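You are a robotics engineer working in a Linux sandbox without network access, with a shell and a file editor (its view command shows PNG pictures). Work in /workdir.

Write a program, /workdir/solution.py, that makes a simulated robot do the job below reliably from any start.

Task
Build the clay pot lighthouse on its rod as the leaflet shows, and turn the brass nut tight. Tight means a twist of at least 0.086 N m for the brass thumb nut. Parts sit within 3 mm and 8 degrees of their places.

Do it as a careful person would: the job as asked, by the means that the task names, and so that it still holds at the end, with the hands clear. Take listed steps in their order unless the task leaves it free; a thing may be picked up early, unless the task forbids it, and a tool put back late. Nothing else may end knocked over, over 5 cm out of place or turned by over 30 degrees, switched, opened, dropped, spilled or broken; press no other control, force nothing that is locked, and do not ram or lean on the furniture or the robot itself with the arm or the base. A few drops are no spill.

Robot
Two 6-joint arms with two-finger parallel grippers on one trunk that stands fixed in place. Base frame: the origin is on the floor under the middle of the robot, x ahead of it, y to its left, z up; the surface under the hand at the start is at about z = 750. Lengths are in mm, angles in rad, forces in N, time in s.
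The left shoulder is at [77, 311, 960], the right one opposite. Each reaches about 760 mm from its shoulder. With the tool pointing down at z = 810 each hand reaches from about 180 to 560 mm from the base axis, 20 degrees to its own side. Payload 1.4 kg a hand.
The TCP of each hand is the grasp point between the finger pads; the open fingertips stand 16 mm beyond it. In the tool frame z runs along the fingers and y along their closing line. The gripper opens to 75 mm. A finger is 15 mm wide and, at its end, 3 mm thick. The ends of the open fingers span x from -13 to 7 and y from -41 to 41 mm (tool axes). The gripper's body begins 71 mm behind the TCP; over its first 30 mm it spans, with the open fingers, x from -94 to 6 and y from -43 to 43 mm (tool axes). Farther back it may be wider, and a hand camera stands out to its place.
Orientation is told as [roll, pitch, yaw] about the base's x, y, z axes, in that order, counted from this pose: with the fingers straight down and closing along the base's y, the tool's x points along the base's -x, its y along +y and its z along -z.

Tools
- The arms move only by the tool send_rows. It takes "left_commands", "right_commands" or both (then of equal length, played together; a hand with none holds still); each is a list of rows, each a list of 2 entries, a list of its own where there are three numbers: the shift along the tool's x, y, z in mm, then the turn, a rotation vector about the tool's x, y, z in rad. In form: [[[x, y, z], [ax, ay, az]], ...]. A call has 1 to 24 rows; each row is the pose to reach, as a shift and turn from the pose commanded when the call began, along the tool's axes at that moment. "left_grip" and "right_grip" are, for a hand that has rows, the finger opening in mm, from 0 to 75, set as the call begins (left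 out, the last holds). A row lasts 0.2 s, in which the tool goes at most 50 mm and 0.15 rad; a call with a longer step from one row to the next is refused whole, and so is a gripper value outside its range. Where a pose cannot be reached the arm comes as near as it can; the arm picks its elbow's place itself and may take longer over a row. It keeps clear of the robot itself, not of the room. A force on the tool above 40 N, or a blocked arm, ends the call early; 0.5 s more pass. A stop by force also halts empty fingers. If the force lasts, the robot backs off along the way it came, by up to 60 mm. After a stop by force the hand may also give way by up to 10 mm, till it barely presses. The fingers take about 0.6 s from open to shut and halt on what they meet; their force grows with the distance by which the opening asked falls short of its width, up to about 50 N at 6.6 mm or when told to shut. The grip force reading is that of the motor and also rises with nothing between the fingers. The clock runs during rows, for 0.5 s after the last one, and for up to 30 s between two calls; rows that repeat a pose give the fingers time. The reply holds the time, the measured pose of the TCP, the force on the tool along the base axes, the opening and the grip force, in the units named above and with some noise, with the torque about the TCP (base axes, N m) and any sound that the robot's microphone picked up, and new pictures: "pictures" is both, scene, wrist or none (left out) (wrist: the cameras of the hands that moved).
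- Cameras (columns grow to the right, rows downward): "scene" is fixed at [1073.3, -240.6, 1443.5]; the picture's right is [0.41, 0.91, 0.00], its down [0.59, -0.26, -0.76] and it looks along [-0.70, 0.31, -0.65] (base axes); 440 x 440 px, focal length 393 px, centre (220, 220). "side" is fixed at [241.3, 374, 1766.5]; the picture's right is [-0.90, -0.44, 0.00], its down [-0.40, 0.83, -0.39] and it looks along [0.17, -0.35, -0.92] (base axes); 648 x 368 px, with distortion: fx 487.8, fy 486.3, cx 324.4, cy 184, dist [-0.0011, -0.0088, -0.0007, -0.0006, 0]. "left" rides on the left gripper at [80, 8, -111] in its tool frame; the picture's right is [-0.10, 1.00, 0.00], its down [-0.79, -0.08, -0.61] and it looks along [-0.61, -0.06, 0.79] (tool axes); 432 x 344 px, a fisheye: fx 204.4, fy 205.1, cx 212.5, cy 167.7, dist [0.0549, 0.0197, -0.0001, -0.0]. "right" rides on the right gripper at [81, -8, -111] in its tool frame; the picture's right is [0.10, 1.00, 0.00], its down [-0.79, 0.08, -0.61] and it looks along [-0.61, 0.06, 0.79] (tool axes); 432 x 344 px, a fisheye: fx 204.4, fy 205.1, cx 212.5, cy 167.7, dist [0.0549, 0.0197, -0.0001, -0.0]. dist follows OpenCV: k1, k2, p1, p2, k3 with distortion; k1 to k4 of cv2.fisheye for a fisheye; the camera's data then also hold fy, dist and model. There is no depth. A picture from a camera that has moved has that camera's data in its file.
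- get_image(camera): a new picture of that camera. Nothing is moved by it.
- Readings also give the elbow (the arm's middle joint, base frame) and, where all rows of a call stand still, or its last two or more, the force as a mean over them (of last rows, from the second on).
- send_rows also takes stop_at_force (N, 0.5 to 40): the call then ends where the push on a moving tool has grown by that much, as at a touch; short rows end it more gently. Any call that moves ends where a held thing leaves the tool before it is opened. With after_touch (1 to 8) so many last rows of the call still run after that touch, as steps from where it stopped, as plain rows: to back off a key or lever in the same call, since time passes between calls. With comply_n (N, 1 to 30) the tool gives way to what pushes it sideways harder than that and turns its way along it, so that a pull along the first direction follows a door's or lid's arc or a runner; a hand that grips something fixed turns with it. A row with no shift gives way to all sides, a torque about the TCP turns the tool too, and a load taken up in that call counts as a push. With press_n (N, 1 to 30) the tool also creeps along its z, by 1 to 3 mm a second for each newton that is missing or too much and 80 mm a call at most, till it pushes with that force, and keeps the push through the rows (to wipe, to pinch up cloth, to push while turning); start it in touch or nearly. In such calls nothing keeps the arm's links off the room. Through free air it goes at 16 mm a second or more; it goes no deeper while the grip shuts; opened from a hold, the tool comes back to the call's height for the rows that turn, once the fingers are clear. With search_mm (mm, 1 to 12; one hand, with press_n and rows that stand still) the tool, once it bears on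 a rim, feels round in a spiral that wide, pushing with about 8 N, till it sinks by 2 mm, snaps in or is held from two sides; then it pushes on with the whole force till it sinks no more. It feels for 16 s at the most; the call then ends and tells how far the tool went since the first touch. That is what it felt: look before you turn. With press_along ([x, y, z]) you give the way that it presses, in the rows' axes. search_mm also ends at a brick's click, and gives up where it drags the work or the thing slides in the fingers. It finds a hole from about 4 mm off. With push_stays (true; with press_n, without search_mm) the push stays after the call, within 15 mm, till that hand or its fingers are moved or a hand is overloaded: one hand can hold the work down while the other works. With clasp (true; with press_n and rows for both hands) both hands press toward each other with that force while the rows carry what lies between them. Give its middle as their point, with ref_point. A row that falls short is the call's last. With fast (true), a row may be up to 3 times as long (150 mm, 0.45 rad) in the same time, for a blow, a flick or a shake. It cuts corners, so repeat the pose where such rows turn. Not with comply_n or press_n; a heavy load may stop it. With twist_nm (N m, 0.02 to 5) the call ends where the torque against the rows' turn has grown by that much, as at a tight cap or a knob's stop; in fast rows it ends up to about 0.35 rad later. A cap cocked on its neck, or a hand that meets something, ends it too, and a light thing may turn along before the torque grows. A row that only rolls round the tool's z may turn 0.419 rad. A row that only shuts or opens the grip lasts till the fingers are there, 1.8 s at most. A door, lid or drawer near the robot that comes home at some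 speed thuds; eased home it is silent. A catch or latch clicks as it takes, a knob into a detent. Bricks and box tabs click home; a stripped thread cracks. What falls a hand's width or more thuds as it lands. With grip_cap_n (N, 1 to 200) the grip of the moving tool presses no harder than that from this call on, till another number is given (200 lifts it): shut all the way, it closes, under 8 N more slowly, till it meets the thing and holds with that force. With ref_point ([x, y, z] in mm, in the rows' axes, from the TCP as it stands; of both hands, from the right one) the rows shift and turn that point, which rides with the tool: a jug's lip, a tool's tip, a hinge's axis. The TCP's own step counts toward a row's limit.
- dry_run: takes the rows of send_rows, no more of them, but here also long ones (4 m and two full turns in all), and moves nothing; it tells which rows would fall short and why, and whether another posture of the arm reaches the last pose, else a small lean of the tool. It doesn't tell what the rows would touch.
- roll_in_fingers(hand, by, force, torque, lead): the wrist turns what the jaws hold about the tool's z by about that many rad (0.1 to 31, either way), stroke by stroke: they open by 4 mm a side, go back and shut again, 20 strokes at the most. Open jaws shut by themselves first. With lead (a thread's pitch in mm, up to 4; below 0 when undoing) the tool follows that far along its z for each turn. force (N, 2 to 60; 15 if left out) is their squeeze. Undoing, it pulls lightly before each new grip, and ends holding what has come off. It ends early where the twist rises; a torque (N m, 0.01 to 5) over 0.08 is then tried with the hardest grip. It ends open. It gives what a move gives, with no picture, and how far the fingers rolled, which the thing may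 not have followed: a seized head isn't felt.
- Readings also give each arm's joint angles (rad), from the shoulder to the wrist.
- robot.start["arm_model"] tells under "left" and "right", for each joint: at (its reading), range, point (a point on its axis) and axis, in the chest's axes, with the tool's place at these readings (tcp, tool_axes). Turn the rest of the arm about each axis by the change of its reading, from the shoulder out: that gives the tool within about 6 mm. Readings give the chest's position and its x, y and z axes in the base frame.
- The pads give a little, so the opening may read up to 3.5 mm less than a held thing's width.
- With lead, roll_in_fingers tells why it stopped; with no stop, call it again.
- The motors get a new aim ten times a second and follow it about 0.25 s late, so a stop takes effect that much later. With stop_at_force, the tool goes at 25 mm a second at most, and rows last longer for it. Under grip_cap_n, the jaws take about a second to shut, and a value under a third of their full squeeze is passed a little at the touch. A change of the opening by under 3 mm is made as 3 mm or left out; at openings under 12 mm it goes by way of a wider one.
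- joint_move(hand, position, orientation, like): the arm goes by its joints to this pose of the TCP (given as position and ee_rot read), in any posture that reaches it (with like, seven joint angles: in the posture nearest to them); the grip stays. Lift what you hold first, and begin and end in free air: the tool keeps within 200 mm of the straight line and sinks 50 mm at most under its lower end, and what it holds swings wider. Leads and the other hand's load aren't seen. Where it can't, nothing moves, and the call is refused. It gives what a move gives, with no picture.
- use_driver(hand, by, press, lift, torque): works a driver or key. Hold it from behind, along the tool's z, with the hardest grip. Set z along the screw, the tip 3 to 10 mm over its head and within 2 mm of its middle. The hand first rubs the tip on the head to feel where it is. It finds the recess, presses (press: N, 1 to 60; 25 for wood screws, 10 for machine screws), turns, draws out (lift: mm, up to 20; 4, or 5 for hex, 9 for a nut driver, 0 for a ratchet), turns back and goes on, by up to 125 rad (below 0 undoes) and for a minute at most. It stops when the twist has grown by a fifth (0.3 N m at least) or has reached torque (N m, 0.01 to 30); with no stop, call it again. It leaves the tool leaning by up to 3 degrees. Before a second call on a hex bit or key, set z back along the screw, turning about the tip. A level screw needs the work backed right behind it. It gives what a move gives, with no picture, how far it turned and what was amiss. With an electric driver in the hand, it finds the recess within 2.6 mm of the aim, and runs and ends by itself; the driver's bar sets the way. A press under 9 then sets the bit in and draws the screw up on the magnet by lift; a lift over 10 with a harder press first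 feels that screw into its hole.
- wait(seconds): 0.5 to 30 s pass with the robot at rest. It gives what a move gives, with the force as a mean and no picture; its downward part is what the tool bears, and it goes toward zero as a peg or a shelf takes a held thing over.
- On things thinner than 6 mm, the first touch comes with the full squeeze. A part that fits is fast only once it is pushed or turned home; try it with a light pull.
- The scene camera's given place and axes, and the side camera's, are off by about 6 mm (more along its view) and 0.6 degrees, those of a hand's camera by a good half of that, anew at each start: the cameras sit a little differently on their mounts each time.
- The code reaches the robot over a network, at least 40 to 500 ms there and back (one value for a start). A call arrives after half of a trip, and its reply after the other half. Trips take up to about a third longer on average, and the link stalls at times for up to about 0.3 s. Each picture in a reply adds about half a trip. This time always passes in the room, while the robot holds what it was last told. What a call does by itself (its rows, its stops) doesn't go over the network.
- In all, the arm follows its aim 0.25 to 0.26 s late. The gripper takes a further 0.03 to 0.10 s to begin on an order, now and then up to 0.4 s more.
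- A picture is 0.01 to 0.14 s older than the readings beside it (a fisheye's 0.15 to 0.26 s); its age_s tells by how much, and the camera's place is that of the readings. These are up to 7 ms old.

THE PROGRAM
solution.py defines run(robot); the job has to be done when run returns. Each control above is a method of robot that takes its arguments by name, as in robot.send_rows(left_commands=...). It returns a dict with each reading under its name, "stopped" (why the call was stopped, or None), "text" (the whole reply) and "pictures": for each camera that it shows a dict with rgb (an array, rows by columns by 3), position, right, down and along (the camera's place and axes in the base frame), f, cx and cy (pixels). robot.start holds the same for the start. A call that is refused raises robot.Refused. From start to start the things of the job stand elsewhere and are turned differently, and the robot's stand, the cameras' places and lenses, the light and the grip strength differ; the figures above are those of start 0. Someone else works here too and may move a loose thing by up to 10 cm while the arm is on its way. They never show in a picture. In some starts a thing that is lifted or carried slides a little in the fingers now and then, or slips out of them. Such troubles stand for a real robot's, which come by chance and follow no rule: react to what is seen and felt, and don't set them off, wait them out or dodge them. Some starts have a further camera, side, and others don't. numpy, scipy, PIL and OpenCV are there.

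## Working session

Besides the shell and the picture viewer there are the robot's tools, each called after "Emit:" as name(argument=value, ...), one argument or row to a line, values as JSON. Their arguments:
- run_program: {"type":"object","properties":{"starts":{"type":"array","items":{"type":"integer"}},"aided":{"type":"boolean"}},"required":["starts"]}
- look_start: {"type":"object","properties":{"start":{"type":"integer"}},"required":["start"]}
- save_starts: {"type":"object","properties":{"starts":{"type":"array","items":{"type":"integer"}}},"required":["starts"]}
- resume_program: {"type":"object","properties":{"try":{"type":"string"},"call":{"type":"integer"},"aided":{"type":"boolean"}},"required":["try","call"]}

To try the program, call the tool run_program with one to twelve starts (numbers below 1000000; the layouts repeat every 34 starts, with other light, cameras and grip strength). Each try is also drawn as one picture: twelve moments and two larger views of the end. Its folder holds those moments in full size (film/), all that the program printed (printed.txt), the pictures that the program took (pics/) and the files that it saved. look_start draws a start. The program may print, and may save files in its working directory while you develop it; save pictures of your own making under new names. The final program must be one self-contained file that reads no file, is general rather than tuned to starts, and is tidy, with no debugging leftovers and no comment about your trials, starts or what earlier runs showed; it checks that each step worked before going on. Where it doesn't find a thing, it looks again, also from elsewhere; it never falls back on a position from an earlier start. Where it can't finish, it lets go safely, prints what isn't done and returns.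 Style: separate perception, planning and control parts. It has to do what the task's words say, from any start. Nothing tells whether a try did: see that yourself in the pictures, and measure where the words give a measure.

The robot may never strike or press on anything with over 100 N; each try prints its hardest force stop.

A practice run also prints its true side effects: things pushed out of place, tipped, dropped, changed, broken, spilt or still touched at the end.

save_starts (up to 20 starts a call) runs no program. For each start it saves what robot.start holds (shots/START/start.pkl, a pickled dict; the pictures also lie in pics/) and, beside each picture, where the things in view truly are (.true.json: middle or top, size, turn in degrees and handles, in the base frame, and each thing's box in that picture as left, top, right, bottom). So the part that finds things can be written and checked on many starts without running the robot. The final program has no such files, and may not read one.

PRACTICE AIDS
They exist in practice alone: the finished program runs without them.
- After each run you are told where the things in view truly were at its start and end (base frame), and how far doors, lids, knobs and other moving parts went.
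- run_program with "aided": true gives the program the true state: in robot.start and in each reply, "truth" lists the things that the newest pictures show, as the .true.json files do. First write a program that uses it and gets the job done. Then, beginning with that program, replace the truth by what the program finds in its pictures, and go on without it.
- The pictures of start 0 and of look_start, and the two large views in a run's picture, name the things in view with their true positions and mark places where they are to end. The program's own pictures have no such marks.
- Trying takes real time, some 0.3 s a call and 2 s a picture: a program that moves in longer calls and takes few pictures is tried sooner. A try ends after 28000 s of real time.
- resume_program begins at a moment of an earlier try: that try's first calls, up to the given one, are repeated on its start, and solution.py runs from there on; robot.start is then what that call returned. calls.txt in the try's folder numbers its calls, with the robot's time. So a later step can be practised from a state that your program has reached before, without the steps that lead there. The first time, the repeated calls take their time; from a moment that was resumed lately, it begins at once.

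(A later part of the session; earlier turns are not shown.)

```bash
cd /workdir && cat src/1_geometry.py src/2_things.py src/3_world.py
```

```text
"""Build the clay pot lighthouse on its rod and turn the brass nut tight.

The arms read their pose only roughly, so every picture feeds one filter that
holds the places of the parts together with the errors of arms and cameras.
The file has four parts: models, perception, planning and control.
Lengths are in mm, angles in rad, and poses are 4 x 4 matrices.
"""
import itertools
from collections import Counter
from contextlib import suppress
from dataclasses import dataclass, replace

import cv2
import numpy as np
from scipy.sparse.csgraph import dijkstra
from scipy.spatial.transform import Rotation

# =============================================================================
# Models: poses, the robot and the things of the job
# =============================================================================

DEG = np.pi / 180
X, Y, Z = range(3)
UP = np.array([0.0, 0.0, 1.0])
HANDS = ("left", "right")
OTHER = {"left": "right", "right": "left"}
SIDE = {"left": 1, "right": -1}


def shift(x=0.0, y=0.0, z=0.0):
    pose = np.eye(4)
    pose[:3, 3] = x, y, z
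    return pose


def turn(axis, angle):
    """A turn about one axis; an array of angles gives an array of poses."""
    pose = np.zeros(np.shape(angle) + (4, 4))
    i, j = (axis + 1) % 3, (axis + 2) % 3
    pose[..., i, i] = pose[..., j, j] = np.cos(angle)
    pose[..., j, i] = np.sin(angle)
    pose[..., i, j] = -pose[..., j, i]
    pose[..., axis, axis] = pose[..., 3, 3] = 1
    return pose


def inverse(pose):
    return np.linalg.inv(pose)


def from_vector(vector):
    """The pose of a shift (first three) and a rotation vector (last three)."""
    pose = shift(*vector[:3])
    pose[:3, :3] = cv2.Rodrigues(np.array(vector[3:], float))[0]
    return pose


def to_vector(pose):
    return np.r_[pose[:3, 3], Rotation.from_matrix(pose[:3, :3]).as_rotvec()]


def nudged(pose, vector):
    """The pose shifted, and turned about its own origin, along the base axes."""
    new = from_vector(vector)
    new[:3, :3] = new[:3, :3] @ pose[:3, :3]
    new[:3, 3] += pose[:3, 3]
    return new


def difference(pose, reference):
    """The vector that nudges the reference into the pose."""
    spin = Rotation.from_matrix(pose[:3, :3] @ reference[:3, :3].T).as_rotvec()
    return np.r_[pose[:3, 3] - reference[:3, 3], spin]


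def travel(nudge):
    """The size of a nudge in mm, with its turn taken at a hand's length."""
    return length(nudge[:3]) + 200 * length(nudge[3:])


def place(pose, points):
    """Points given in the pose's frame, told in its parent's frame."""
    return points @ np.swapaxes(pose[..., :3, :3], -1, -2) + pose[..., None, :3, 3]


def length(vectors):
    return np.sqrt(np.sum(np.square(vectors), axis=-1))


def unit(vectors):
    return vectors / (length(vectors)[..., None] + 1e-12)


def carried(source, target):
    """The matrix that tells a nudge of one pose as the nudge of another fixed to it."""
    x, y, z = target[:3, 3] - source[:3, 3]
    matrix = np.eye(6)
    matrix[:3, 3:] = (0, z, -y), (-z, 0, x), (y, -x, 0)
    return matrix


def pose_along(axis, origin):
    """A pose at the origin whose z lies along the axis."""
    heading, lean = np.arctan2(axis[1], axis[0]), np.arctan2(np.hypot(axis[0], axis[1]), axis[2])
    return shift(*origin) @ turn(Z, heading) @ turn(Y, lean) @ turn(Z, -heading)


def spun_like(pose, model):
    """The pose turned about its own z till its x points as nearly as it can like the model's."""
    x, y, _ = pose[:3, :3].T @ model[:3, 0]
    return pose @ turn(Z, np.arctan2(y, x))


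# --- The arms -----------------------------------------------------------------

TOOL_DOWN = np.diag([-1.0, 1, -1, 1])
JOINT_AXES = (Z, Y, Y, Y, Z, X)
LINKS = [shift(*v) for v in ((0, 0, 0), (20, 0, 0), (0, 0, 264), (245, 0, 60), (74, 0, 0), (0, 0, 0))]
FLANGE = shift(166.3, 0, -44) @ turn(Y, np.pi / 2)
SHOULDER = {hand: shift(60, 300 * SIDE[hand], 960) for hand in HANDS}
JOINT_LOW = np.array([-2.2, -1.536, -1.22, -1.536, -1.536, -2.059])
JOINT_HIGH = np.array([2.2, 2.059, 1.483, 1.536, 1.536, 2.059])
STIFFNESS = np.array([80, 80, 80, 11, 11, 11.0])                  # N m per rad
FRICTION_LAG = np.array([0.1, 0.4, 0.25, 0.4, 0.25, 0.15]) * DEG  # a joint trails its aim by this
LINK_MASSES = ((1, (0, 0, 132), 1.2), (1, (0, 0, 264), 0.3), (2, (122, 0, 30), 0.6),
               (2, (245, 0, 60), 0.4), (3, (74, 0, 0), 0.4), (5, (60, 0, 0), 0.7))
FULL_OPENING = 75.0


def attitude(heading, lean):
    """Fingers that lean from straight down toward the heading and close level."""
    return turn(Z, heading) @ turn(Y, -np.asarray(lean)) @ TOOL_DOWN


def link_frames(shoulder, joints):
    """The frames of the six links and, last, of the tool."""
    frames, frame = [], shoulder
    for k, (link, axis) in enumerate(zip(LINKS, JOINT_AXES)):
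        frame = frame @ link @ turn(axis, joints[..., k])
        frames.append(frame)
    return frames + [frame @ FLANGE]


def joints_for(shoulder, tool):
    """The joint angles for tool poses; NaN where the arm is too short."""
    flange = inverse(shoulder) @ tool @ inverse(FLANGE)
    wrist = flange[..., :3, 3]
    heading = np.arctan2(wrist[..., 1], wrist[..., 0])
    m = turn(Z, -heading) @ flange
    pitch = np.arctan2(-m[..., 2, 0], m[..., 0, 0])
    yaw = np.arcsin(np.clip(m[..., 1, 0], -1, 1))
    roll = np.arctan2(-m[..., 1, 2], m[..., 1, 1])
    out = np.hypot(wrist[..., 0], wrist[..., 1]) - LINKS[1][0, 3] - LINKS[4][0, 3] * np.cos(pitch)
    up = wrist[..., 2] + LINKS[4][0, 3] * np.sin(pitch)
    upper, fore = LINKS[2][2, 3], length(LINKS[3][:3, 3])
    cosine = (out ** 2 + up ** 2 - upper ** 2 - fore ** 2) / (2 * upper * fore)
    bend = np.arccos(np.where(np.abs(cosine) < 1.005, np.clip(cosine, -1, 1), np.nan))
    lean = np.arctan2(out, up) - np.arctan2(fore * np.sin(bend), upper + fore * np.cos(bend))
    elbow = bend - np.arctan2(LINKS[3][0, 3], LINKS[3][2, 3])
    return np.stack([heading, lean, elbow, pitch - lean - elbow, yaw, roll], -1)


def joint_room(joints):
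    """How far the joints are from their nearest limit; negative if out of reach."""
    return np.nan_to_num(np.minimum(joints - JOINT_LOW, JOINT_HIGH - joints).min(-1), nan=-1.0)


def jacobian(frames):
    """The tool's shift and turn for a turn of each joint."""
    axes = np.array([frame[:3, axis] for frame, axis in zip(frames, JOINT_AXES)])
    levers = frames[-1][:3, 3] - np.array([frame[:3, 3] for frame in frames[:6]])
    return np.c_[np.cross(axes, levers), axes].T


def gravity_torques(frames):
    """The torque of the arm's own weight on each joint, in N m."""
    torques = np.zeros(frames[0].shape[:-2] + (6,))
    for link, point, mass in LINK_MASSES:
        centre = frames[link] @ np.r_[point, 1]
        for k in range(1, link + 1):
            lever, axis = centre - frames[k][..., 3], frames[k][..., JOINT_AXES[k]]
            torques[..., k] += 9.8e-3 * mass * (lever[..., 0] * axis[..., 1] - lever[..., 1] * axis[..., 0])
    return torques


def read_pose(reply, hand):
    roll, pitch, yaw = reply[hand + "_ee_rot"]
    return shift(*reply[hand + "_position"]) @ turn(Z, yaw) @ turn(Y, pitch) @ turn(X, roll) @ TOOL_DOWN


def picture_pose(picture):
    pose = shift(*picture["position"])
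    u, _, v = np.linalg.svd(np.c_[picture["right"], picture["down"], picture["along"]])
    pose[:3, :3] = u @ v
    return pose


# --- Shapes -------------------------------------------------------------------

class Solid:
    """A body of revolution, given by (radius, height) corners from foot to top."""

    def __init__(self, *profile):
        self.profile = np.array(profile, float)
        self.radius, self.height = self.profile[:, 0].max(), self.profile[-1, 1]
        self.middle = np.array([0, 0, self.height / 2])
        self.extent = np.hypot(self.radius, self.height / 2)
        self.rims = place(turn(Z, np.arange(16) * np.pi / 8), np.insert(self.profile, 1, 0, 1)).reshape(-1, 3)

    def outline(self, eye, step):
        """Points and tangents of the rims and flanks that show as edges from the eye."""
        points, tangents = [], []
        for r, z in self.profile:
            a = np.linspace(0, 2 * np.pi, int(np.clip(2 * np.pi * r / step, 6, 70)), endpoint=False)
            points.append(np.c_[r * np.cos(a), r * np.sin(a), z + 0 * a])
            tangents.append(np.c_[-np.sin(a), np.cos(a), 0 * a])
        for (r0, z0), (r1, z1) in zip(self.profile, self.profile[1:]):
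            grazing = (r0 + (r1 - r0) / (z1 - z0) * (eye[2] - z0)) / (np.hypot(eye[0], eye[1]) + 1e-9)
            if z1 - z0 < 1.5 or abs(grazing) >= 1:
                continue
            count = int(np.clip((z1 - z0) / step, 2, 40))
            share = (np.arange(count)[:, None] + 0.5) / count
            for a in np.arctan2(eye[1], eye[0]) + np.arccos(grazing) * np.array([-1, 1]):
                low, high = (np.array([r * np.cos(a), r * np.sin(a), z]) for r, z in ((r0, z0), (r1, z1)))
                points.append(low + share * (high - low))
                tangents.append(np.tile(unit(high - low), (count, 1)))
        points, tangents = np.vstack(points), np.vstack(tangents)
        seen = ~self.hides(points, eye)
        return points[seen], tangents[seen]

    def skin(self, eye):
        """Points spread over the faces that are turned well toward the eye."""
        corners = np.vstack([(0.4 * self.profile[0, 0], 0), self.profile, (0.4 * self.profile[-1, 0], self.height)])
        a = np.linspace(0, 2 * np.pi, 14, endpoint=False)
        points, area = [], self.radius * (self.radius + self.height)
        for (r0, z0), (r1, z1) in zip(corners, corners[1:]):
            rings = round(5 * (r0 + r1) / 2 * np.hypot(r1 - r0, z1 - z0) / area + 0.2)
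            normal = unit(np.c_[(z1 - z0) * np.cos(a), (z1 - z0) * np.sin(a), r0 - r1 + 0 * a])
            for share in (np.arange(rings) + 0.5) / max(rings, 1):
                r, z = r0 + share * (r1 - r0), z0 + share * (z1 - z0)
                ring = np.c_[r * np.cos(a), r * np.sin(a), z + 0 * a]
                points.append(ring[np.sum(normal * unit(eye - ring), 1) > 0.35])
        return np.vstack(points)

    def hides(self, points, eye):
        """Which of the points this body hides from the eye."""
        way = unit(eye - points)
        nearest = np.sum((self.middle - points) * way, 1)
        first = np.maximum(nearest - self.extent, 0)[:, None]
        span = np.maximum(nearest[:, None] + self.extent - first, 0)
        share = np.linspace(0.02, 1, 28) ** np.where(first > 0, 1, 2)
        ray = points[:, None] + way[:, None] * (first + span * share)[..., None]
        wall = np.interp(ray[..., 2], self.profile[:, 1], self.profile[:, 0], left=0, right=0)
        return np.any(np.hypot(ray[..., 0], ray[..., 1]) < wall - 0.01, axis=1)

    def distance(self, points):
        """About how far the points lie outside the body."""
        wall = np.interp(points[..., 2], self.profile[:, 1], self.profile[:, 0])
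        beside = np.hypot(points[..., 0], points[..., 1]) - wall
        beyond = np.abs(points[..., 2] - self.height / 2) - self.height / 2
        return np.minimum(np.maximum(beside, beyond), 0) + np.hypot(np.maximum(beside, 0), np.maximum(beyond, 0))

    def depth(self, lean):
        """How far the body reaches below its middle when its axis leans so."""
        r, z = self.profile.T
        return np.max(r * abs(np.sin(lean)) + (self.height / 2 - z) * np.cos(lean))

    def resting_leans(self):
        """The leans of the axis at which the body rests on a flat top."""
        leans = np.arange(-1, 182) * DEG
        depths = np.array([self.depth(lean) for lean in leans])
        return leans[1:-1][(depths[1:-1] < depths[:-2]) & (depths[1:-1] < depths[2:])]


class Railed(Solid):
    """A thin, dark deck with a railing round its edge, through which the deck's far rim shows."""

    def __init__(self, radius, thickness, height):
        super().__init__((radius, 0), (radius, height))
        self.deck = Solid((radius, 0), (radius, thickness))

    def skin(self, eye):
        return self.deck.skin(eye)

    def outline(self, eye, step):
        points, tangents = super().outline(eye, step)
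        rim, along = Solid(self.deck.profile[-1]).outline(eye, step)
        toward = unit(eye[:2]) / self.radius
        far, plain = rim[:, :2] @ toward < -0.4, (points[:, 2] < self.height) | (points[:, :2] @ toward < 0.3)
        return np.vstack([points[plain], rim[far]]), np.vstack([tangents[plain], along[far]])


class Lines:
    """A shape that is known by some of its straight edges."""

    def __init__(self, *chains):
        self.chains = [np.array(chain, float) for chain in chains]
        corners = np.vstack(self.chains)
        self.middle = (corners.min(0) + corners.max(0)) / 2
        self.extent = length(corners - self.middle).max()

    def outline(self, eye, step):
        points, tangents = [], []
        for chain in self.chains:
            for a, b in zip(chain, chain[1:]):
                count = int(np.clip(length(b - a) / step, 1, 80))
                points.append(a + (np.arange(count)[:, None] + 0.5) / count * (b - a))
                tangents.append(np.tile(unit(b - a), (count, 1)))
        return np.vstack(points), np.vstack(tangents)


class Box:
    def __init__(self, low, high):
        self.middle, self.half = np.add(high, low) / 2, np.subtract(high, low) / 2

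    def distance(self, points):
        out = np.abs(points - self.middle) - self.half
        return np.minimum(out.max(-1), 0) + length(np.maximum(out, 0))


# --- The gripper, in the tool frame; a finger's y counts from its pad -----------

FINGER_CORNERS = np.array([(6.5, 0, 16), (6.5, 3, 16), (-8, 0, 16), (-8, 3, 16), (6.5, 19, -40),
                           (6.5, 0, -59), (6.5, 24, -59), (-57, 0, -59), (-57, 14, -59)])
FINGER_EDGES = ([(6.5, 2.94, 14), (6.5, 4.37, 6), (6.5, 5.92, -3), (6.5, 7.77, -12), (6.5, 12.07, -22),
                 (6.5, 16.18, -32)], [(-6.24, 0, 14), (-13.84, 0, 6), (-20.97, 0, -4), (-29.81, 0, -18)])
FINGER_BALLS = np.array([(3.5, 1.5, 13, 3), (-5, 1.5, 13, 3), (2.5, 2.5, 0, 4), (-13, 2.5, 0, 4),
                         (1, 4.5, -15, 5.5), (-11, 4, -15, 5), (-23, 3, -15, 5), (-1, 8, -32, 8), (-17, 6, -32, 7),
                         (-33, 4, -32, 6), (-4, 12, -50, 11), (-25, 9, -50, 10), (-44, 6, -50, 8)])
FINGER_RIM = Lines([(6.5, 3, 16), (6.5, 24, -59), (-67, 25, -53), (-6, 3, 12)]).outline(None, 8.0)[0]
PALM_RIM = Lines([(-90, -62, -100), (-90, -62, -46), (-90, 62, -46), (-90, 62, -100)]).outline(None, 8.0)[0]
CAMERA_CENTRE, CAMERA_RADIUS = np.array([82, 0, -120, 1.0]), 15.0
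PALM_CORNERS = np.array(list(itertools.product((-94, 6), (-52, 52), (-54, -125))), float)


def on_fingers(points, opening):
    """Points of one finger, told for both fingers at this opening."""
    points = np.array(points, float)
    points[:, 1] += opening / 2
    mirrored = points.copy()
    mirrored[:, 1] *= -1
    return points, mirrored


def arm_balls(frames):
    """Centres and radii of balls that cover an arm from its elbow to the palm and camera."""
    centres = [place(frames[link], np.array(points, float)) for link, points, _ in ARM_BALLS]
    return np.concatenate(centres, -2), np.concatenate([[r] * len(points) for _, points, r in ARM_BALLS])


ARM_BALLS = (
    (1, [(0, 0, z) for z in (90, 150, 210, 264)], 46),
    (2, [(30, 0, 55), (80, 0, 60), (130, 0, 60), (180, 0, 60), (245, 0, 60)], 42),
    (3, [(40, 0, 20), (74, 0, 25), (74, 0, -10)], 42),
    (6, [(-44, 0, -110), (-44, 0, -140)], 38),
    (6, [(x, y, -83) for x in (-72, -44, -16) for y in (-29, 0, 29)], 24),
    (6, [(10, 0, -135), (40, 0, -133), (65, 0, -128)], 14),
    (6, [(82, y, -119) for y in (-12, 12)], 17),
)
OPEN_FINGERS = Lines(*(chain for edge in FINGER_EDGES for chain in on_fingers(edge, FULL_OPENING)))

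PLATFORM_FRONT = 160.0
PLATFORM = Box((-80, -430, 803), (PLATFORM_FRONT, 430, 857))      # the beam that the arms stand on
ARM_FOOT = Solid((62, 0), (62, 160))                              # stands on it, round the shoulder
ARM_FEET = {hand: shift(z=-103) @ SHOULDER[hand] for hand in HANDS}
PLATFORM_PIECES = [np.array(list(itertools.product((x, x + 80), (y, y + 86), (803, 857))), float)
                   for x in (0, 80) for y in range(-430, 430, 86)]


# --- The things of the job ------------------------------------------------------

@dataclass(frozen=True)
class Part:
    name: str
    colours: tuple
    shape: Solid
    seat: float          # height of its foot over the board once it is built in
    bore: float          # height over its foot at which the rod has to find its hole
    grip: float          # height over its foot down to which the fingers reach
    width: float         # the opening that is read while it is held there
    lean: float          # the hand's best lean from the part's axis, in degrees
    back: float = 0.0    # how far the fingers best stay back, so that their tips meet a narrow rim at its widest
    reversible: bool = False


PARTS = (
    Part("large pot", ("white", "black"), Solid((35.4, 0), (34.5, 16.2), (30.7, 16.5), (20.2, 59.5)),
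         seat=16, bore=56, grip=28, width=52, lean=60),
    Part("long spacer", ("tan",), Solid((9.4, 0), (9.4, 40.4)),
         seat=76, bore=0, grip=19, width=18, lean=60, reversible=True),
    Part("medium pot", ("red",), Solid((29, 0), (28.6, 12.9), (25.3, 13.2), (16.4, 49.3)),
         seat=71, bore=45, grip=22, width=43, lean=58),
    Part("short spacer", ("brown",), Solid((9.3, 0), (9.3, 31.1)),
         seat=121, bore=0, grip=9, width=18, lean=44, reversible=True),
    Part("small pot", ("white",), Solid((23.7, 0), (23.1, 10.6), (20.3, 10.9), (13.5, 39.8)),
         seat=116, bore=36, grip=2.2, width=46, lean=46, back=4),
    Part("railed gallery", ("black",), Railed(25.8, 4.0, 14.4),
         seat=156, bore=0, grip=2.2, width=51, lean=36),
    Part("lantern", ("yellow",), Solid((12.6, 0), (12.6, 25.7)),
         seat=161, bore=0, grip=11, width=24.5, lean=40, reversible=True),
    Part("lantern roof", ("red",), Solid((20.7, 0), (20.8, 7.4), (4.5, 17.5)),
         seat=187, bore=0, grip=2.0, width=40.5, lean=36),
    Part("brass thumb nut", ("brass", "olive"), Solid((11.5, 0), (11.7, 9.4), (7.1, 14.3), (1.5, 16.9)),
         seat=205, bore=0, grip=2.0, width=22, lean=36),
)
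NUT = PARTS[-1]
ROD_TOP = 213.0
DISC = Solid((59.9, 0), (59.9, 14.6))
ROD = Solid((2.6, 0), (2.6, ROD_TOP))
STAND = Solid(*DISC.profile, (ROD.radius, DISC.height + 0.2), (ROD.radius, ROD_TOP))
STAND.skin = DISC.skin      # the rod has no colour of its own
BASE = "base"
SHAPES = {BASE: DISC, **{part.name: part.shape for part in PARTS}}
COLOURS = {BASE: ("blue",), **{part.name: part.colours for part in PARTS}}
REVERSIBLE = {part.name for part in PARTS if part.reversible}
BOARD_TOP, TABLE_TOP = 759.0, 750.0
BOARD_HALF = np.array([170.0, 350.0])     # its x points away from the robot
BOARD = Lines([(*(BOARD_HALF * corner), 0) for corner in ((1, 1), (-1, 1), (-1, -1), (1, -1), (1, 1))])
BOARD_SLAB = Box((*-BOARD_HALF, -40), (*BOARD_HALF, 0))
# Room that is left to the leaflet on its stand and to the craft things beyond the board, in the board's frame.
SURROUNDINGS = ((Box((0, -235, 0), (220, 235, 300)), shift(BOARD_HALF[0] + 28, -55, -9) @ turn(Y, 24 * DEG)),
                (Box((105, 405, -9), (450, 900, 120)), np.eye(4)))


# =============================================================================
# Perception
# =============================================================================

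def spread(shifts, turns):
    """Standard deviations of a pose, from mm and degrees."""
    return np.r_[np.broadcast_to(shifts, 3), np.broadcast_to(turns, 3) * DEG]


ARM_MEAN = np.r_[np.zeros(12), np.array([0, 0.05, 0.1, 0.65, 1.7, 0]) * DEG]
ARM_SPREAD = np.r_[spread(9, 1.1), np.array([0.6, 0.6, 0.7, 3, 3, 3, 0, 0.04, 0.07, 0.35, 0.8, 0]) * DEG]
WOBBLE_SPREAD, WOBBLE_RANGE = spread(0.8, 0.2), 150.0
MOUNT_SPREAD, FIXED_CAMERA_SPREAD = spread(2.6, 0.3), spread(7, 0.6)
RESTING_SPREAD = spread((1, 1, 0.3), (0.1, 0.1, 0))


class World:
    """The poses of all things and the errors of the robot, as one Kalman filter.

    An arm's error is a nudge of its shoulder, an offset and a sag for each joint,
    and a wobble of the tool that is drawn anew as the arm travels. Cameras and
    bodies are nudges of an anchor pose, which is fixed in the room or to a parent.
    """

    def __init__(self, start):
        self.slots, self.state, self.cov = {}, np.zeros(0), np.zeros((0, 0))
        self.anchor, self.parent, self.shape = {}, {}, {}
        self.reading = {hand: read_pose(start, hand) for hand in HANDS}
        self.opening = dict.fromkeys(HANDS, FULL_OPENING)
        for hand in HANDS:
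            self._restart(hand + " arm", ARM_SPREAD, ARM_MEAN)
            self._restart(hand + " wobble", WOBBLE_SPREAD)
            self.put(hand + " fingers", self.pose(hand), np.zeros(6), hand, OPEN_FINGERS)
        for camera, picture in start["pictures"].items():
            if camera in HANDS:
                mount = inverse(self.reading[camera]) @ picture_pose(picture)
                self.put(camera + " camera", self.pose(camera) @ mount, MOUNT_SPREAD, camera)
            else:
                self.put(camera + " camera", picture_pose(picture), FIXED_CAMERA_SPREAD)

    def _restart(self, name, deviations, mean=0.0):
        if name not in self.slots:
            self.slots[name] = slice(len(self.state), len(self.state) + len(deviations))
            self.state, self.cov = (np.pad(a, (0, len(deviations))) for a in (self.state, self.cov))
        slot = self.slots[name]
        self.state[slot] = mean
        self.cov[slot, :] = self.cov[:, slot] = 0
        self.cov[slot, slot] = np.diag(np.square(deviations))

    def put(self, name, pose, deviations, parent=None, shape=None):
        """Start a thing afresh at this pose; the deviations lie along its parent's axes."""
        self.anchor[name] = pose if parent is None else inverse(self.pose(parent)) @ pose
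        self.parent[name] = parent
        self._restart(name, deviations)
        if shape is not None:
            self.shape[name] = shape

    def forget(self, name):
        self.shape.pop(name, None)

    def parts_on(self, parent):
        """The parts that are known to be in a hand, on the base or, with None, loose."""
        return [part for part in PARTS if part.name in self.shape and self.parent[part.name] == parent]

    def due(self):
        """The next part to go on the rod, if any."""
        return next((part for part in PARTS if part not in self.parts_on(BASE)), None)

    def middle(self, part):
        return place(self.pose(part.name), part.shape.middle)[0]

    def loosen(self, name, deviations):
        slot = self.slots[name]
        self.cov[slot, slot] += np.diag(np.square(deviations))

    def set_reading(self, hand, reading):
        kept = np.exp(-max(travel(difference(reading, self.reading[hand])) - 0.6, 0) / WOBBLE_RANGE)
        slot = self.slots[hand + " wobble"]
        self.state[slot] *= kept
        self.cov[slot, :] *= kept
        self.cov[:, slot] *= kept
        self.loosen(hand + " wobble", np.sqrt(1 - kept ** 2) * WOBBLE_SPREAD)
        self.reading[hand] = reading

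    def joints(self, hand):
        return joints_for(SHOULDER[hand], self.reading[hand])

    def _arm_errors(self, hand, joints):
        errors = self.state[self.slots[hand + " arm"]]
        torques = gravity_torques(link_frames(SHOULDER[hand], joints))
        return nudged(SHOULDER[hand], errors[:6]), errors[6:12] + errors[12:] * torques, torques

    def links(self, hand, joints):
        """Where the links truly are when the joints read so."""
        shoulder, offsets, _ = self._arm_errors(hand, joints)
        return link_frames(shoulder, joints + offsets)

    def solve(self, hand, tool):
        """The joint readings at which the tool truly has these poses."""
        shoulder = self._arm_errors(hand, np.zeros(6))[0]
        true = joints_for(shoulder, tool)
        joints = true - self._arm_errors(hand, true)[1]
        return true - self._arm_errors(hand, joints)[1]

    def pose(self, name):
        if name in HANDS:
            return nudged(self.links(name, self.joints(name))[-1], self.state[self.slots[name + " wobble"]])
        pose = nudged(self.anchor[name], self.state[self.slots[name]])
        return pose if self.parent[name] is None else self.pose(self.parent[name]) @ pose

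    def locate(self, name):
        """A thing's pose, and the nudge that a change of the state gives it."""
        gain = np.zeros((6, len(self.state)))
        if name in HANDS:
            joints = self.joints(name)
            shoulder, offsets, torques = self._arm_errors(name, joints)
            frames = link_frames(shoulder, joints + offsets)
            by_joint = jacobian(frames)
            gain[:, self.slots[name + " arm"]] = np.c_[carried(shoulder, frames[-1]), by_joint, by_joint * torques]
            gain[:, self.slots[name + " wobble"]] = np.eye(6)
            return nudged(frames[-1], self.state[self.slots[name + " wobble"]]), gain
        parent, parent_gain = (np.eye(4), gain) if self.parent[name] is None else self.locate(self.parent[name])
        pose = parent @ nudged(self.anchor[name], self.state[self.slots[name]])
        gain = carried(parent, pose) @ parent_gain
        gain[:, self.slots[name]] = np.kron(np.eye(2), parent[:3, :3])
        return pose, gain

    def between(self, name, reference):
        """Both poses, and the nudge of the first against the second for a change of the state."""
        (pose, gain), (base, base_gain) = self.locate(name), self.locate(reference)
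        return pose, base, gain - carried(base, pose) @ base_gain

    def doubt(self, name, reference):
        """The covariance of one thing's pose against another's."""
        gain = self.between(name, reference)[2]
        return gain @ self.cov @ gain.T

    def update(self, name, camera, first_guess, measure, windows):
        """Fit a body to a picture; measure(body, camera, window) gives information and pull."""
        prior = self.state.copy()
        pose, eye, gain = self.between(name, camera)
        # No picture tells a pose better than this, least of all its distance.
        floor = np.diag(np.square(np.repeat([0.2, 0.25 / self.shape[name].extent], 3)))
        if isinstance(self.shape[name], Solid):
            sight = 0.012 * (pose - eye)[:3, 3]
            floor[:3, :3] += np.outer(sight, sight)
        cross = self.cov @ gain.T
        self.state = prior + cross @ np.linalg.solve(gain @ cross + 1e-6 * floor, first_guess)
        for window in windows:
            pose, eye, gain = self.between(name, camera)
            information, pull, fit = measure(pose, eye, window)
            cross = self.cov @ gain.T
            blend = np.linalg.inv(np.eye(6) + information @ (gain @ cross + floor))
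            self.state = prior + cross @ blend @ (pull + information @ gain @ (self.state - prior))
        cov = self.cov - cross @ blend @ information @ cross.T
        fitted, self.state = self.state, prior
        moved = gain @ (fitted - prior)
        surprise = moved @ np.linalg.solve(gain @ cross + floor, moved)
        return fit * (surprise < 45), fitted, (cov + cov.T) / 2
```

```bash
cd /workdir && sed -n 300,380p src/8_build.py; cat src/4_view.py
```

```text
                arms.grip(hand, FULL_OPENING)
                arms.line(hand, (backed_off if at_rod else hover_over)(world.pose(hand)), pace=22)
                self.scout.find(part.name, near=below)
                continue
            self._lift(hand, part, BOARD_TOP + LIFT - world.middle(part)[2] + part.shape.extent)
            pose = world.pose(part.name)
            aside = self.planner.put_aside(Grasp(part, hand, pose, inverse(pose) @ world.pose(hand), width, open_width(width), 0))
            if aside is None:
                raise Trouble(f"there is no place to leave the {part.name}")
            self.set_down(aside)


class Stacker:
    """Puts held parts on the rod."""

    def __init__(self, picker):
        self.picker, self.scout, self.world, self.pilot = picker, picker.scout, picker.world, picker.pilot
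        self.arms, self.planner = picker.arms, picker.planner

    def bore_error(self, part, height):
        """The shift that brings the part's hole onto the rod's axis, with its foot at this height."""
        bore = place(self.world.pose(part.name), np.array([0, 0, part.bore]))[0]
        return np.r_[self.world.pose(BASE)[:2, 3], BOARD_TOP + height + part.bore] - bore

    def move_to(self, hand, part, height, pace):
        """Raise or lower the held part till its foot is at this height."""
        self.arms.line(hand, shift(z=self.bore_error(part, height)[2]) @ self.world.pose(hand), pace=pace)

    def bring_over_rod(self, hand, part):
        """Carry the part over the rod and see both from two sides; gives the hand's heading there."""
        world, planner = self.world, self.planner
        for _ in range(5):
            hold = planner.hold_of(hand, part)
            spin, short, cost = planner.mount_spin(hand, part, hold)
            if not np.isfinite(cost):
                raise Trouble(f"the {part.name} cannot go on the rod as it is held")
            busy = planner.mount_poses(part, spin, hold, short)
            self.pilot.make_room(hand, busy)
            self.pilot.travel(hand, busy[:1])
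            self.pilot.post_observer(hand, busy)
            world.loosen(BASE, spread((1, 1, 0), 0))
            seen = self.picker.see_held(hand, part, (hand, OTHER[hand]))
            LOG("over rod", self.bore_error(part, rod_heights(part)[0]).round(1), "hold", to_vector(planner.hold_of(hand, part) @ inverse(hold)).round(2), [sorted(n[:5] for n in names) for names in seen])
            if self.scout.check_base(seen):
                poses = planner.mount_poses(part, spin, planner.hold_of(hand, part), short)
                in_reach = joint_room(world.solve(hand, poses[1:])).min() > 0.02
                if in_reach and travel(difference(poses[0], world.pose(hand))) < 60:
                    return spin
        raise Trouble(f"the {part.name} does not come to stand over the rod")

    def align(self, hand, part, spin, offset=np.zeros(3)):
        """Hold the part's hole just over the rod's tip."""
        entry = rod_heights(part)[1]

        def error():
            return self.bore_error(part, entry) + offset

        tool = self.planner.on_rod(entry + 1, spin, self.planner.hold_of(hand, part))
        self.arms.line(hand, shift(*offset) @ tool, pace=14)
        for _ in range(4):
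            self.arms.settle(hand, error, 0.6, 2.0)
            seen = self.picker.see_held(hand, part, (hand, OTHER[hand]))
            LOG("align", error().round(1), "sd", np.sqrt(np.diag(self.world.doubt(part.name, BASE)))[:3].round(2), [[n in names for n in (part.name, BASE)] for names in seen], "tilt", np.degrees(self.world.pose(part.name)[:2, 2]).round(1))
            if not self.scout.check_base(seen):
                raise Trouble("the base has moved")
            if length(error()[:2]) < 1.6:
                break
        self.arms.settle(hand, error, 0.5, 2.5)

    def thread(self, hand, part, spin):
        """Lower the part till the rod is through its hole."""
        entry = rod_heights(part)[1]
        for back, aside in ((0.3, 0), (0, 0), (2, 0), (-2, 0), (0, 2), (0, -2)):
            self.align(hand, part, spin, turn(Z, spin)[:3, :3] @ (-back, aside, 0))
            self.move_to(hand, part, entry - 17, pace=5)
            self.picker.check_hold(hand, part)
            self.world.loosen(BASE, spread((1.5, 1.5, 0), 0))
            LOG("past", self.bore_error(part, entry - 5)[2].round(1), self.arms.reply[hand + "_force"])
            if self.bore_error(part, entry - 5)[2] > 3:
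                # The part may have given way in the fingers, so the pictures have to agree.
                self.picker.see_held(hand, part, (hand, OTHER[hand]))


# Mean and spread of log(red / green), log(blue / green) and log(green), less those of the board.
PALETTE = {
    "white": ((0.22, 0.14, -0.1), (0.05, 0.07, 0.42)),
    "black": ((0.17, 0.19, -1.0), (0.065, 0.09, 0.35)),
    "tan": ((0.34, -0.1, -0.27), (0.06, 0.085, 0.38)),
    "brown": ((0.45, -0.1, -0.88), (0.085, 0.1, 0.33)),
    "red": ((1.13, 0.08, -1.08), (0.21, 0.12, 0.4)),
    "yellow": ((0.34, -0.88, -0.03), (0.06, 0.33, 0.42)),
    "brass": ((0.42, -0.67, -0.4), (0.1, 0.27, 0.42)),
    "olive": ((0.24, -0.9, -0.8), (0.075, 0.3, 0.3)),      # brass that mirrors the board
    "blue": ((-0.12, 0.5, -0.38), (0.075, 0.11, 0.37)),
}
BOARD_COLOUR = np.float32((92.5, 101, 65))      # in a picture without a colour cast
BOARD_GRID = np.array(list(itertools.product(range(-155, 160, 10), range(-335, 340, 10), [0])), float)
WORK_AREA = np.array(list(itertools.product(range(170, 800, 10), range(-550, 550, 10), [BOARD_TOP])))


class View:
    """One picture with its camera model, and what can be measured in it."""

    def __init__(self, camera, picture, world, board_colours):
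        self.camera, self.picture = camera + " camera", picture
        self.hand = camera if camera in HANDS else None
        if self.hand:
            world.set_reading(camera, picture_pose(picture) @ inverse(world.anchor[self.camera]))
        self.readings, self.openings = dict(world.reading), dict(world.opening)
        self.pose = world.pose(self.camera)
        self.image = cv2.GaussianBlur(picture["rgb"].astype(np.float32), (0, 0), 0.6)
        self.mask_robot(world)
        balanced = self._without_cast(world, board_colours)
        red, green, blue = np.moveaxis(np.log((balanced + 8) / (BOARD_COLOUR + 8)), 2, 0)
        red, blue = red - green, blue - green
        self.tones = np.dstack([red, blue, green])
        self.greenness = balanced @ np.float32([-0.7, 1, -0.3])
        self.on_board = (0.7 * red + 0.3 * blue < 0.076) & (blue < 0.3) & (red < 0.11)
        across, down = (cv2.Sobel(self.image, -1, *order) / 8 for order in ((1, 0), (0, 1)))
        tensor = np.dstack([(across * across).sum(2), (across * down).sum(2), (down * down).sum(2)])
        self.tensor = cv2.GaussianBlur(tensor, (0, 0), 0.8)
        self.likeness_maps = {}

    def _without_cast(self, world, board_colours):
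        """The image with the board brought to its usual colour; the greenest of what may be board tells its own."""
        points, greenest = (place(world.pose("board"), BOARD_GRID), 0.7) if "board" in world.shape else (WORK_AREA, 0.12)
        points = points[self.shows(points)]
        if len(points) > 150:
            colours = self.sample(self.image, self.project(points))
            greenness = np.log(colours + 8) @ (-0.7, 1, -0.3)
            board_colours[self.camera] = np.median(colours[greenness >= np.quantile(greenness, 1 - greenest)], 0)
        return self.image * (BOARD_COLOUR / (board_colours.get(self.camera, BOARD_COLOUR) + 0.1))

    def project(self, points, eye=None):
        eye = self.pose if eye is None else eye
        seen = (points - eye[:3, 3]) @ eye[:3, :3]
        off_axis, k = np.hypot(seen[..., 0], seen[..., 1]) + 1e-9, self.picture.get("dist")
        if self.picture.get("model") == "fisheye":
            angle = np.arctan2(off_axis, seen[..., 2])
            flat = seen[..., :2] * (angle * np.polyval([*k[::-1], 1], angle ** 2) / off_axis)[..., None]
        else:
            flat = seen[..., :2] / np.maximum(seen[..., 2:], 1)
            if k is not None:
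                square = np.minimum(np.sum(flat ** 2, -1, keepdims=True), 1.5)
                skewed = 2 * flat * (flat @ [k[3], k[2]])[..., None] + square * [k[3], k[2]]
                flat = flat * np.polyval([k[4], k[1], k[0], 1], square) + skewed
        focal = self.picture["f"], self.picture.get("fy", self.picture["f"])
        return flat * focal + (self.picture["cx"], self.picture["cy"])

    @staticmethod
    def sample(image, pixels, way=cv2.INTER_LINEAR):
        grid = pixels.reshape(len(pixels), -1, 2).astype(np.float32)
        return cv2.remap(image, grid, None, way).reshape(pixels.shape[:-1] + image.shape[2:])

    def mask_robot(self, world):
        """Note for each pixel how far it sees before the robot is in the way."""
        rows, columns = self.image.shape[:2]
        self.free = np.zeros((rows, columns), np.float32)
        self.free[4:-4, 4:-4] = np.inf
        for hand in HANDS:
            frames = world.links(hand, joints_for(SHOULDER[hand], self.readings[hand]))
            hulls = [place(frames[-1], corners) for corners in on_fingers(FINGER_CORNERS, self.openings[hand])]
            if hand == self.hand:
                own = world.pose(hand) @ inverse(frames[-1])
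                for hull in hulls + [place(frames[-1], PALM_CORNERS)]:
                    self._cover(self.project(place(own, hull)), 0)
                continue
            for hull in hulls:
                self._cover(self.project(hull), length(hull.mean(0) - self.pose[:3, 3]) - 25)
            ring = turn(Z, np.arange(10) * np.pi / 5)[:, :3, 0]
            for centre, radius in zip(*arm_balls(frames)):
                way = centre - self.pose[:3, 3]
                if way @ self.pose[:3, 2] > 0.2 * length(way):
                    self._cover(self.project(place(pose_along(way, centre), radius * ring)), length(way))
        for piece in PLATFORM_PIECES:
            if np.all((piece - self.pose[:3, 3]) @ self.pose[:3, 2] > 0):
                self._cover(self.project(piece), length(piece - self.pose[:3, 3]).max())
        if self.hand:
            v, u = np.mgrid[:rows, :columns]
            self.free[np.hypot(u - columns / 2, v - rows / 2) > 0.54 * columns] = 0

    def _cover(self, pixels, distance):
        patch = np.zeros(self.free.shape, np.uint8)
        hull = cv2.convexHull(np.clip(pixels, -2000, 2000).round().astype(np.int32))
        cv2.polylines(cv2.fillConvexPoly(patch, hull, 1), [hull], True, 1, 2)
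        self.free[(patch > 0) & (self.free > distance)] = distance

    def shows(self, points, blockers=(), eye=None):
        """Which points are in the picture and hidden neither by the robot nor by the blockers."""
        centre = (self.pose if eye is None else eye)[:3, 3]
        if not len(points):
            return np.zeros(0, bool)
        seen = self.sample(self.free, self.project(points, eye), cv2.INTER_NEAREST) > length(points - centre)
        for shape, pose in blockers:
            way, middle = unit(points - centre), place(pose, shape.middle)[0] - centre
            near = seen & (length(np.cross(way, middle)) < shape.extent)
            if near.any():
                back = inverse(pose)
                seen[near] = ~shape.hides(place(back, points[near]), place(back, centre)[0])
        return seen

    def pixel_size(self, shape, pose):
        return length(place(pose, shape.middle)[0] - self.pose[:3, 3]) / self.picture["f"]

    def outline(self, shape, pose, blockers=(), eye=None):
        """The visible edge points of a body and their tangents, in its own frame."""
        centre = (self.pose if eye is None else eye)[:3, 3]
        points, tangents = shape.outline(place(inverse(pose), centre)[0], 2.5 * self.pixel_size(shape, pose))
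        seen = self.shows(place(pose, points), blockers, eye)
        return points[seen], tangents[seen]

    def skin(self, shape, pose, blockers=()):
        """The visible points on a body's faces, and the share of the faces that they stand for."""
        points = place(pose, shape.skin(place(inverse(pose), self.pose[:3, 3])[0]))
        seen = self.shows(points, blockers)
        return points[seen], seen.mean() if len(seen) else 0.0

    def linearise(self, points, pose, eye=None):
        """The pixels of points, and their change with a nudge of the body that bears them."""
        pixels = self.project(points[:, None] + np.vstack([np.zeros(3), 0.1 * np.eye(3)]), eye)
        by_shift = np.swapaxes(pixels[:, 1:] - pixels[:, :1], 1, 2) / 0.1
        return pixels[:, 0], np.concatenate([by_shift, np.cross((points - pose[:3, 3])[:, None], by_shift)], 2)

    def edge_lines(self, outline, pose, eye=None):
        """Pixels, their change with a nudge, and outward normals of an outline."""
        pixels, change = self.linearise(place(pose, outline[0]), pose, eye)
        along = unit(np.einsum("nij,nj->ni", change[..., :3], outline[1] @ pose[:3, :3].T))
        normals = np.c_[-along[:, 1], along[:, 0]]
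        return pixels, change, normals

    def seek_edges(self, pixels, normals, window, board):
        """How far along each normal the nearest good edge lies, and how sure it is."""
        steps = np.arange(-window - 1, window + 1.01, 0.5)
        line = pixels[:, None] + normals[:, None] * steps[:, None]
        beside = normals[:, None, ::-1] * (1, -1)
        image = self.greenness[..., None] if board else self.image
        profile = sum(self.sample(image, line + k * beside, cv2.INTER_CUBIC) for k in (-1, 0, 0, 1)) / 4
        if board:
            profile = cv2.GaussianBlur(profile, (0, 1), max(window / 5, 0.1))
            slope = 2 * max(window / 8, 1) * (profile[:, :-2] - profile[:, 2:])
        else:
            slope = length(profile[:, 2:] - profile[:, :-2])
        before, here, after = slope[:, :-2], slope[:, 1:-1], slope[:, 2:]
        merit = np.minimum(here, 25) * np.exp(-(steps[2:-2] / window) ** 2) * ((here >= before) & (here > after))
        best = np.arange(len(pixels)), merit.argmax(1)
        bend = np.minimum(before[best] - 2 * here[best] + after[best], -1e-6)
        offset = steps[2:-2][best[1]] + np.clip(0.25 * (before[best] - after[best]) / bend, -0.5, 0.5)
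        return offset, np.clip((here[best] - 2.5) / 8, 0, 1) * (merit[best] > 0)

    def measure(self, shape, outline, pose, eye, window, play=0.15):
        """What the edges tell about a nudge of the body: information, pull and the share that fits."""
        pixels, change, normals = self.edge_lines(outline, pose, eye)
        centre = self.project(place(pose, shape.middle), eye)
        normals *= np.where(np.sum(normals * (pixels - centre), 1) < 0, -1, 1)[:, None]
        offset, sure = self.seek_edges(pixels, normals, window, shape is BOARD)
        # The last three unknowns are a shift and a swelling of the outline that no pose explains.
        rows = np.c_[np.einsum("ni,nij->nj", normals, change), normals, np.ones(len(pixels))]
        slack = np.diag(np.r_[np.zeros(6), 1 / np.square([play, play, 0.25])])
        noise = max(0.5, window / 4)
        weights = sure / (1 + (offset / (0.4 * window)) ** 2) ** 2 / noise ** 2
        full, pull = rows.T @ (rows * weights[:, None]) + slack, rows.T @ (weights * offset)
        fold = full[:6, 6:] @ np.linalg.inv(full[6:, 6:])
        tolerance = np.clip(0.9 / self.pixel_size(shape, pose), 0.9, 1.8)
        fit = np.mean(np.minimum(2 * sure, 1) * np.exp(-(offset / tolerance) ** 2))
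        return full[:6, :6] - fold @ full[6:, :6], pull[:6] - fold @ pull[6:], fit

    def seek_rod(self, pose, blockers, reach):
        """A point on the rod's last bare stretch, the way across the line of sight, and how far that way it shows."""
        eye = self.pose[:3, 3]
        axis = place(pose, np.outer(np.arange(20, ROD_TOP, 0.7), UP))
        across = unit(np.cross(UP, pose[:3, 3] - eye))
        for beside in (across, -across, unit(eye - axis[-1])):
            axis = axis[self.shows(axis + (ROD.radius + 0.3) * beside, blockers)]
        if len(axis) < 20:
            return None
        axis, steps = axis[-60:], np.arange(-reach - 8, reach + 8, 0.25)
        strip = self.sample(self.image, self.project(axis[:, None] + steps[:, None] * across), cv2.INTER_CUBIC)
        slopes = np.minimum(length(np.gradient(strip, 0.25, axis=1)), 25).mean(0)
        offsets = np.arange(-reach, reach, 0.05)
        flanks, outside = (np.array([np.interp(offsets + side * radius, steps, slopes) for side in (-1, 1)])
                           for radius in (ROD.radius, ROD.radius + 1.9))
        merits = np.sum(flanks - outside, 0)
        best = merits.argmax()
        plain = merits[best] > 12 + reach / 4 and flanks[:, best].min() > 5      # a wide search meets more look-alikes
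        return (axis.mean(0), across, offsets[best]) if plain else None

    def likeness(self, colours):
        """For each pixel, how well it matches one of these colours."""
        if colours not in self.likeness_maps:
            misfit = np.min([np.square((self.tones - np.float32(mean)) / np.float32(deviation)).sum(2)
                             for mean, deviation in map(PALETTE.get, colours)], 0)
            self.likeness_maps[colours] = 1 / (1 + np.square(misfit / 7))
        return self.likeness_maps[colours]

    def rate(self, shape, colours, pose, nudges, blockers):
        """Edge support, own colour and colour round about for nudges of a body, its visible share and edge count."""
        outline, (skin, share) = self.outline(shape, pose, blockers), self.skin(shape, pose, blockers)
        ratings, count = np.zeros((3, len(nudges))), len(outline[0])
        if count < 8:
            return ratings, 0.0, count
        pixels, change, normals = self.edge_lines(outline, pose)
        moved = pixels[:, None] + np.swapaxes(change @ nudges.T, 1, 2)
        ratings[0] = self.edge_support(moved, normals)
        if len(skin) < 3:
            return ratings, 0.0, count
        skin_pixels, skin_change = self.linearise(skin, pose)
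        rim = cv2.convexHull(pixels.astype(np.float32), returnPoints=False)[:, 0]
        outward = unit(pixels[rim] - self.project(place(pose, shape.middle)))
        inside = skin_pixels[:, None] + np.swapaxes(skin_change @ nudges.T, 1, 2)
        ratings[1:] = [self.sample(self.likeness(colours), where).mean(0)
                       for where in (inside, moved[rim] + 3 * outward[:, None])]
        return ratings, share, count

    def edge_support(self, pixels, normals):
        """The mean strength of edges that run as expected, for each placing (second axis) of an outline."""
        uu, uv, vv = np.moveaxis(self.sample(self.tensor, pixels), -1, 0)
        a, b = normals[:, :1], normals[:, 1:]
        return np.mean(np.maximum(2 * (uu * a * a + 2 * uv * a * b + vv * b * b) - uu - vv, 0) / (uu + vv + 12), 0)
```

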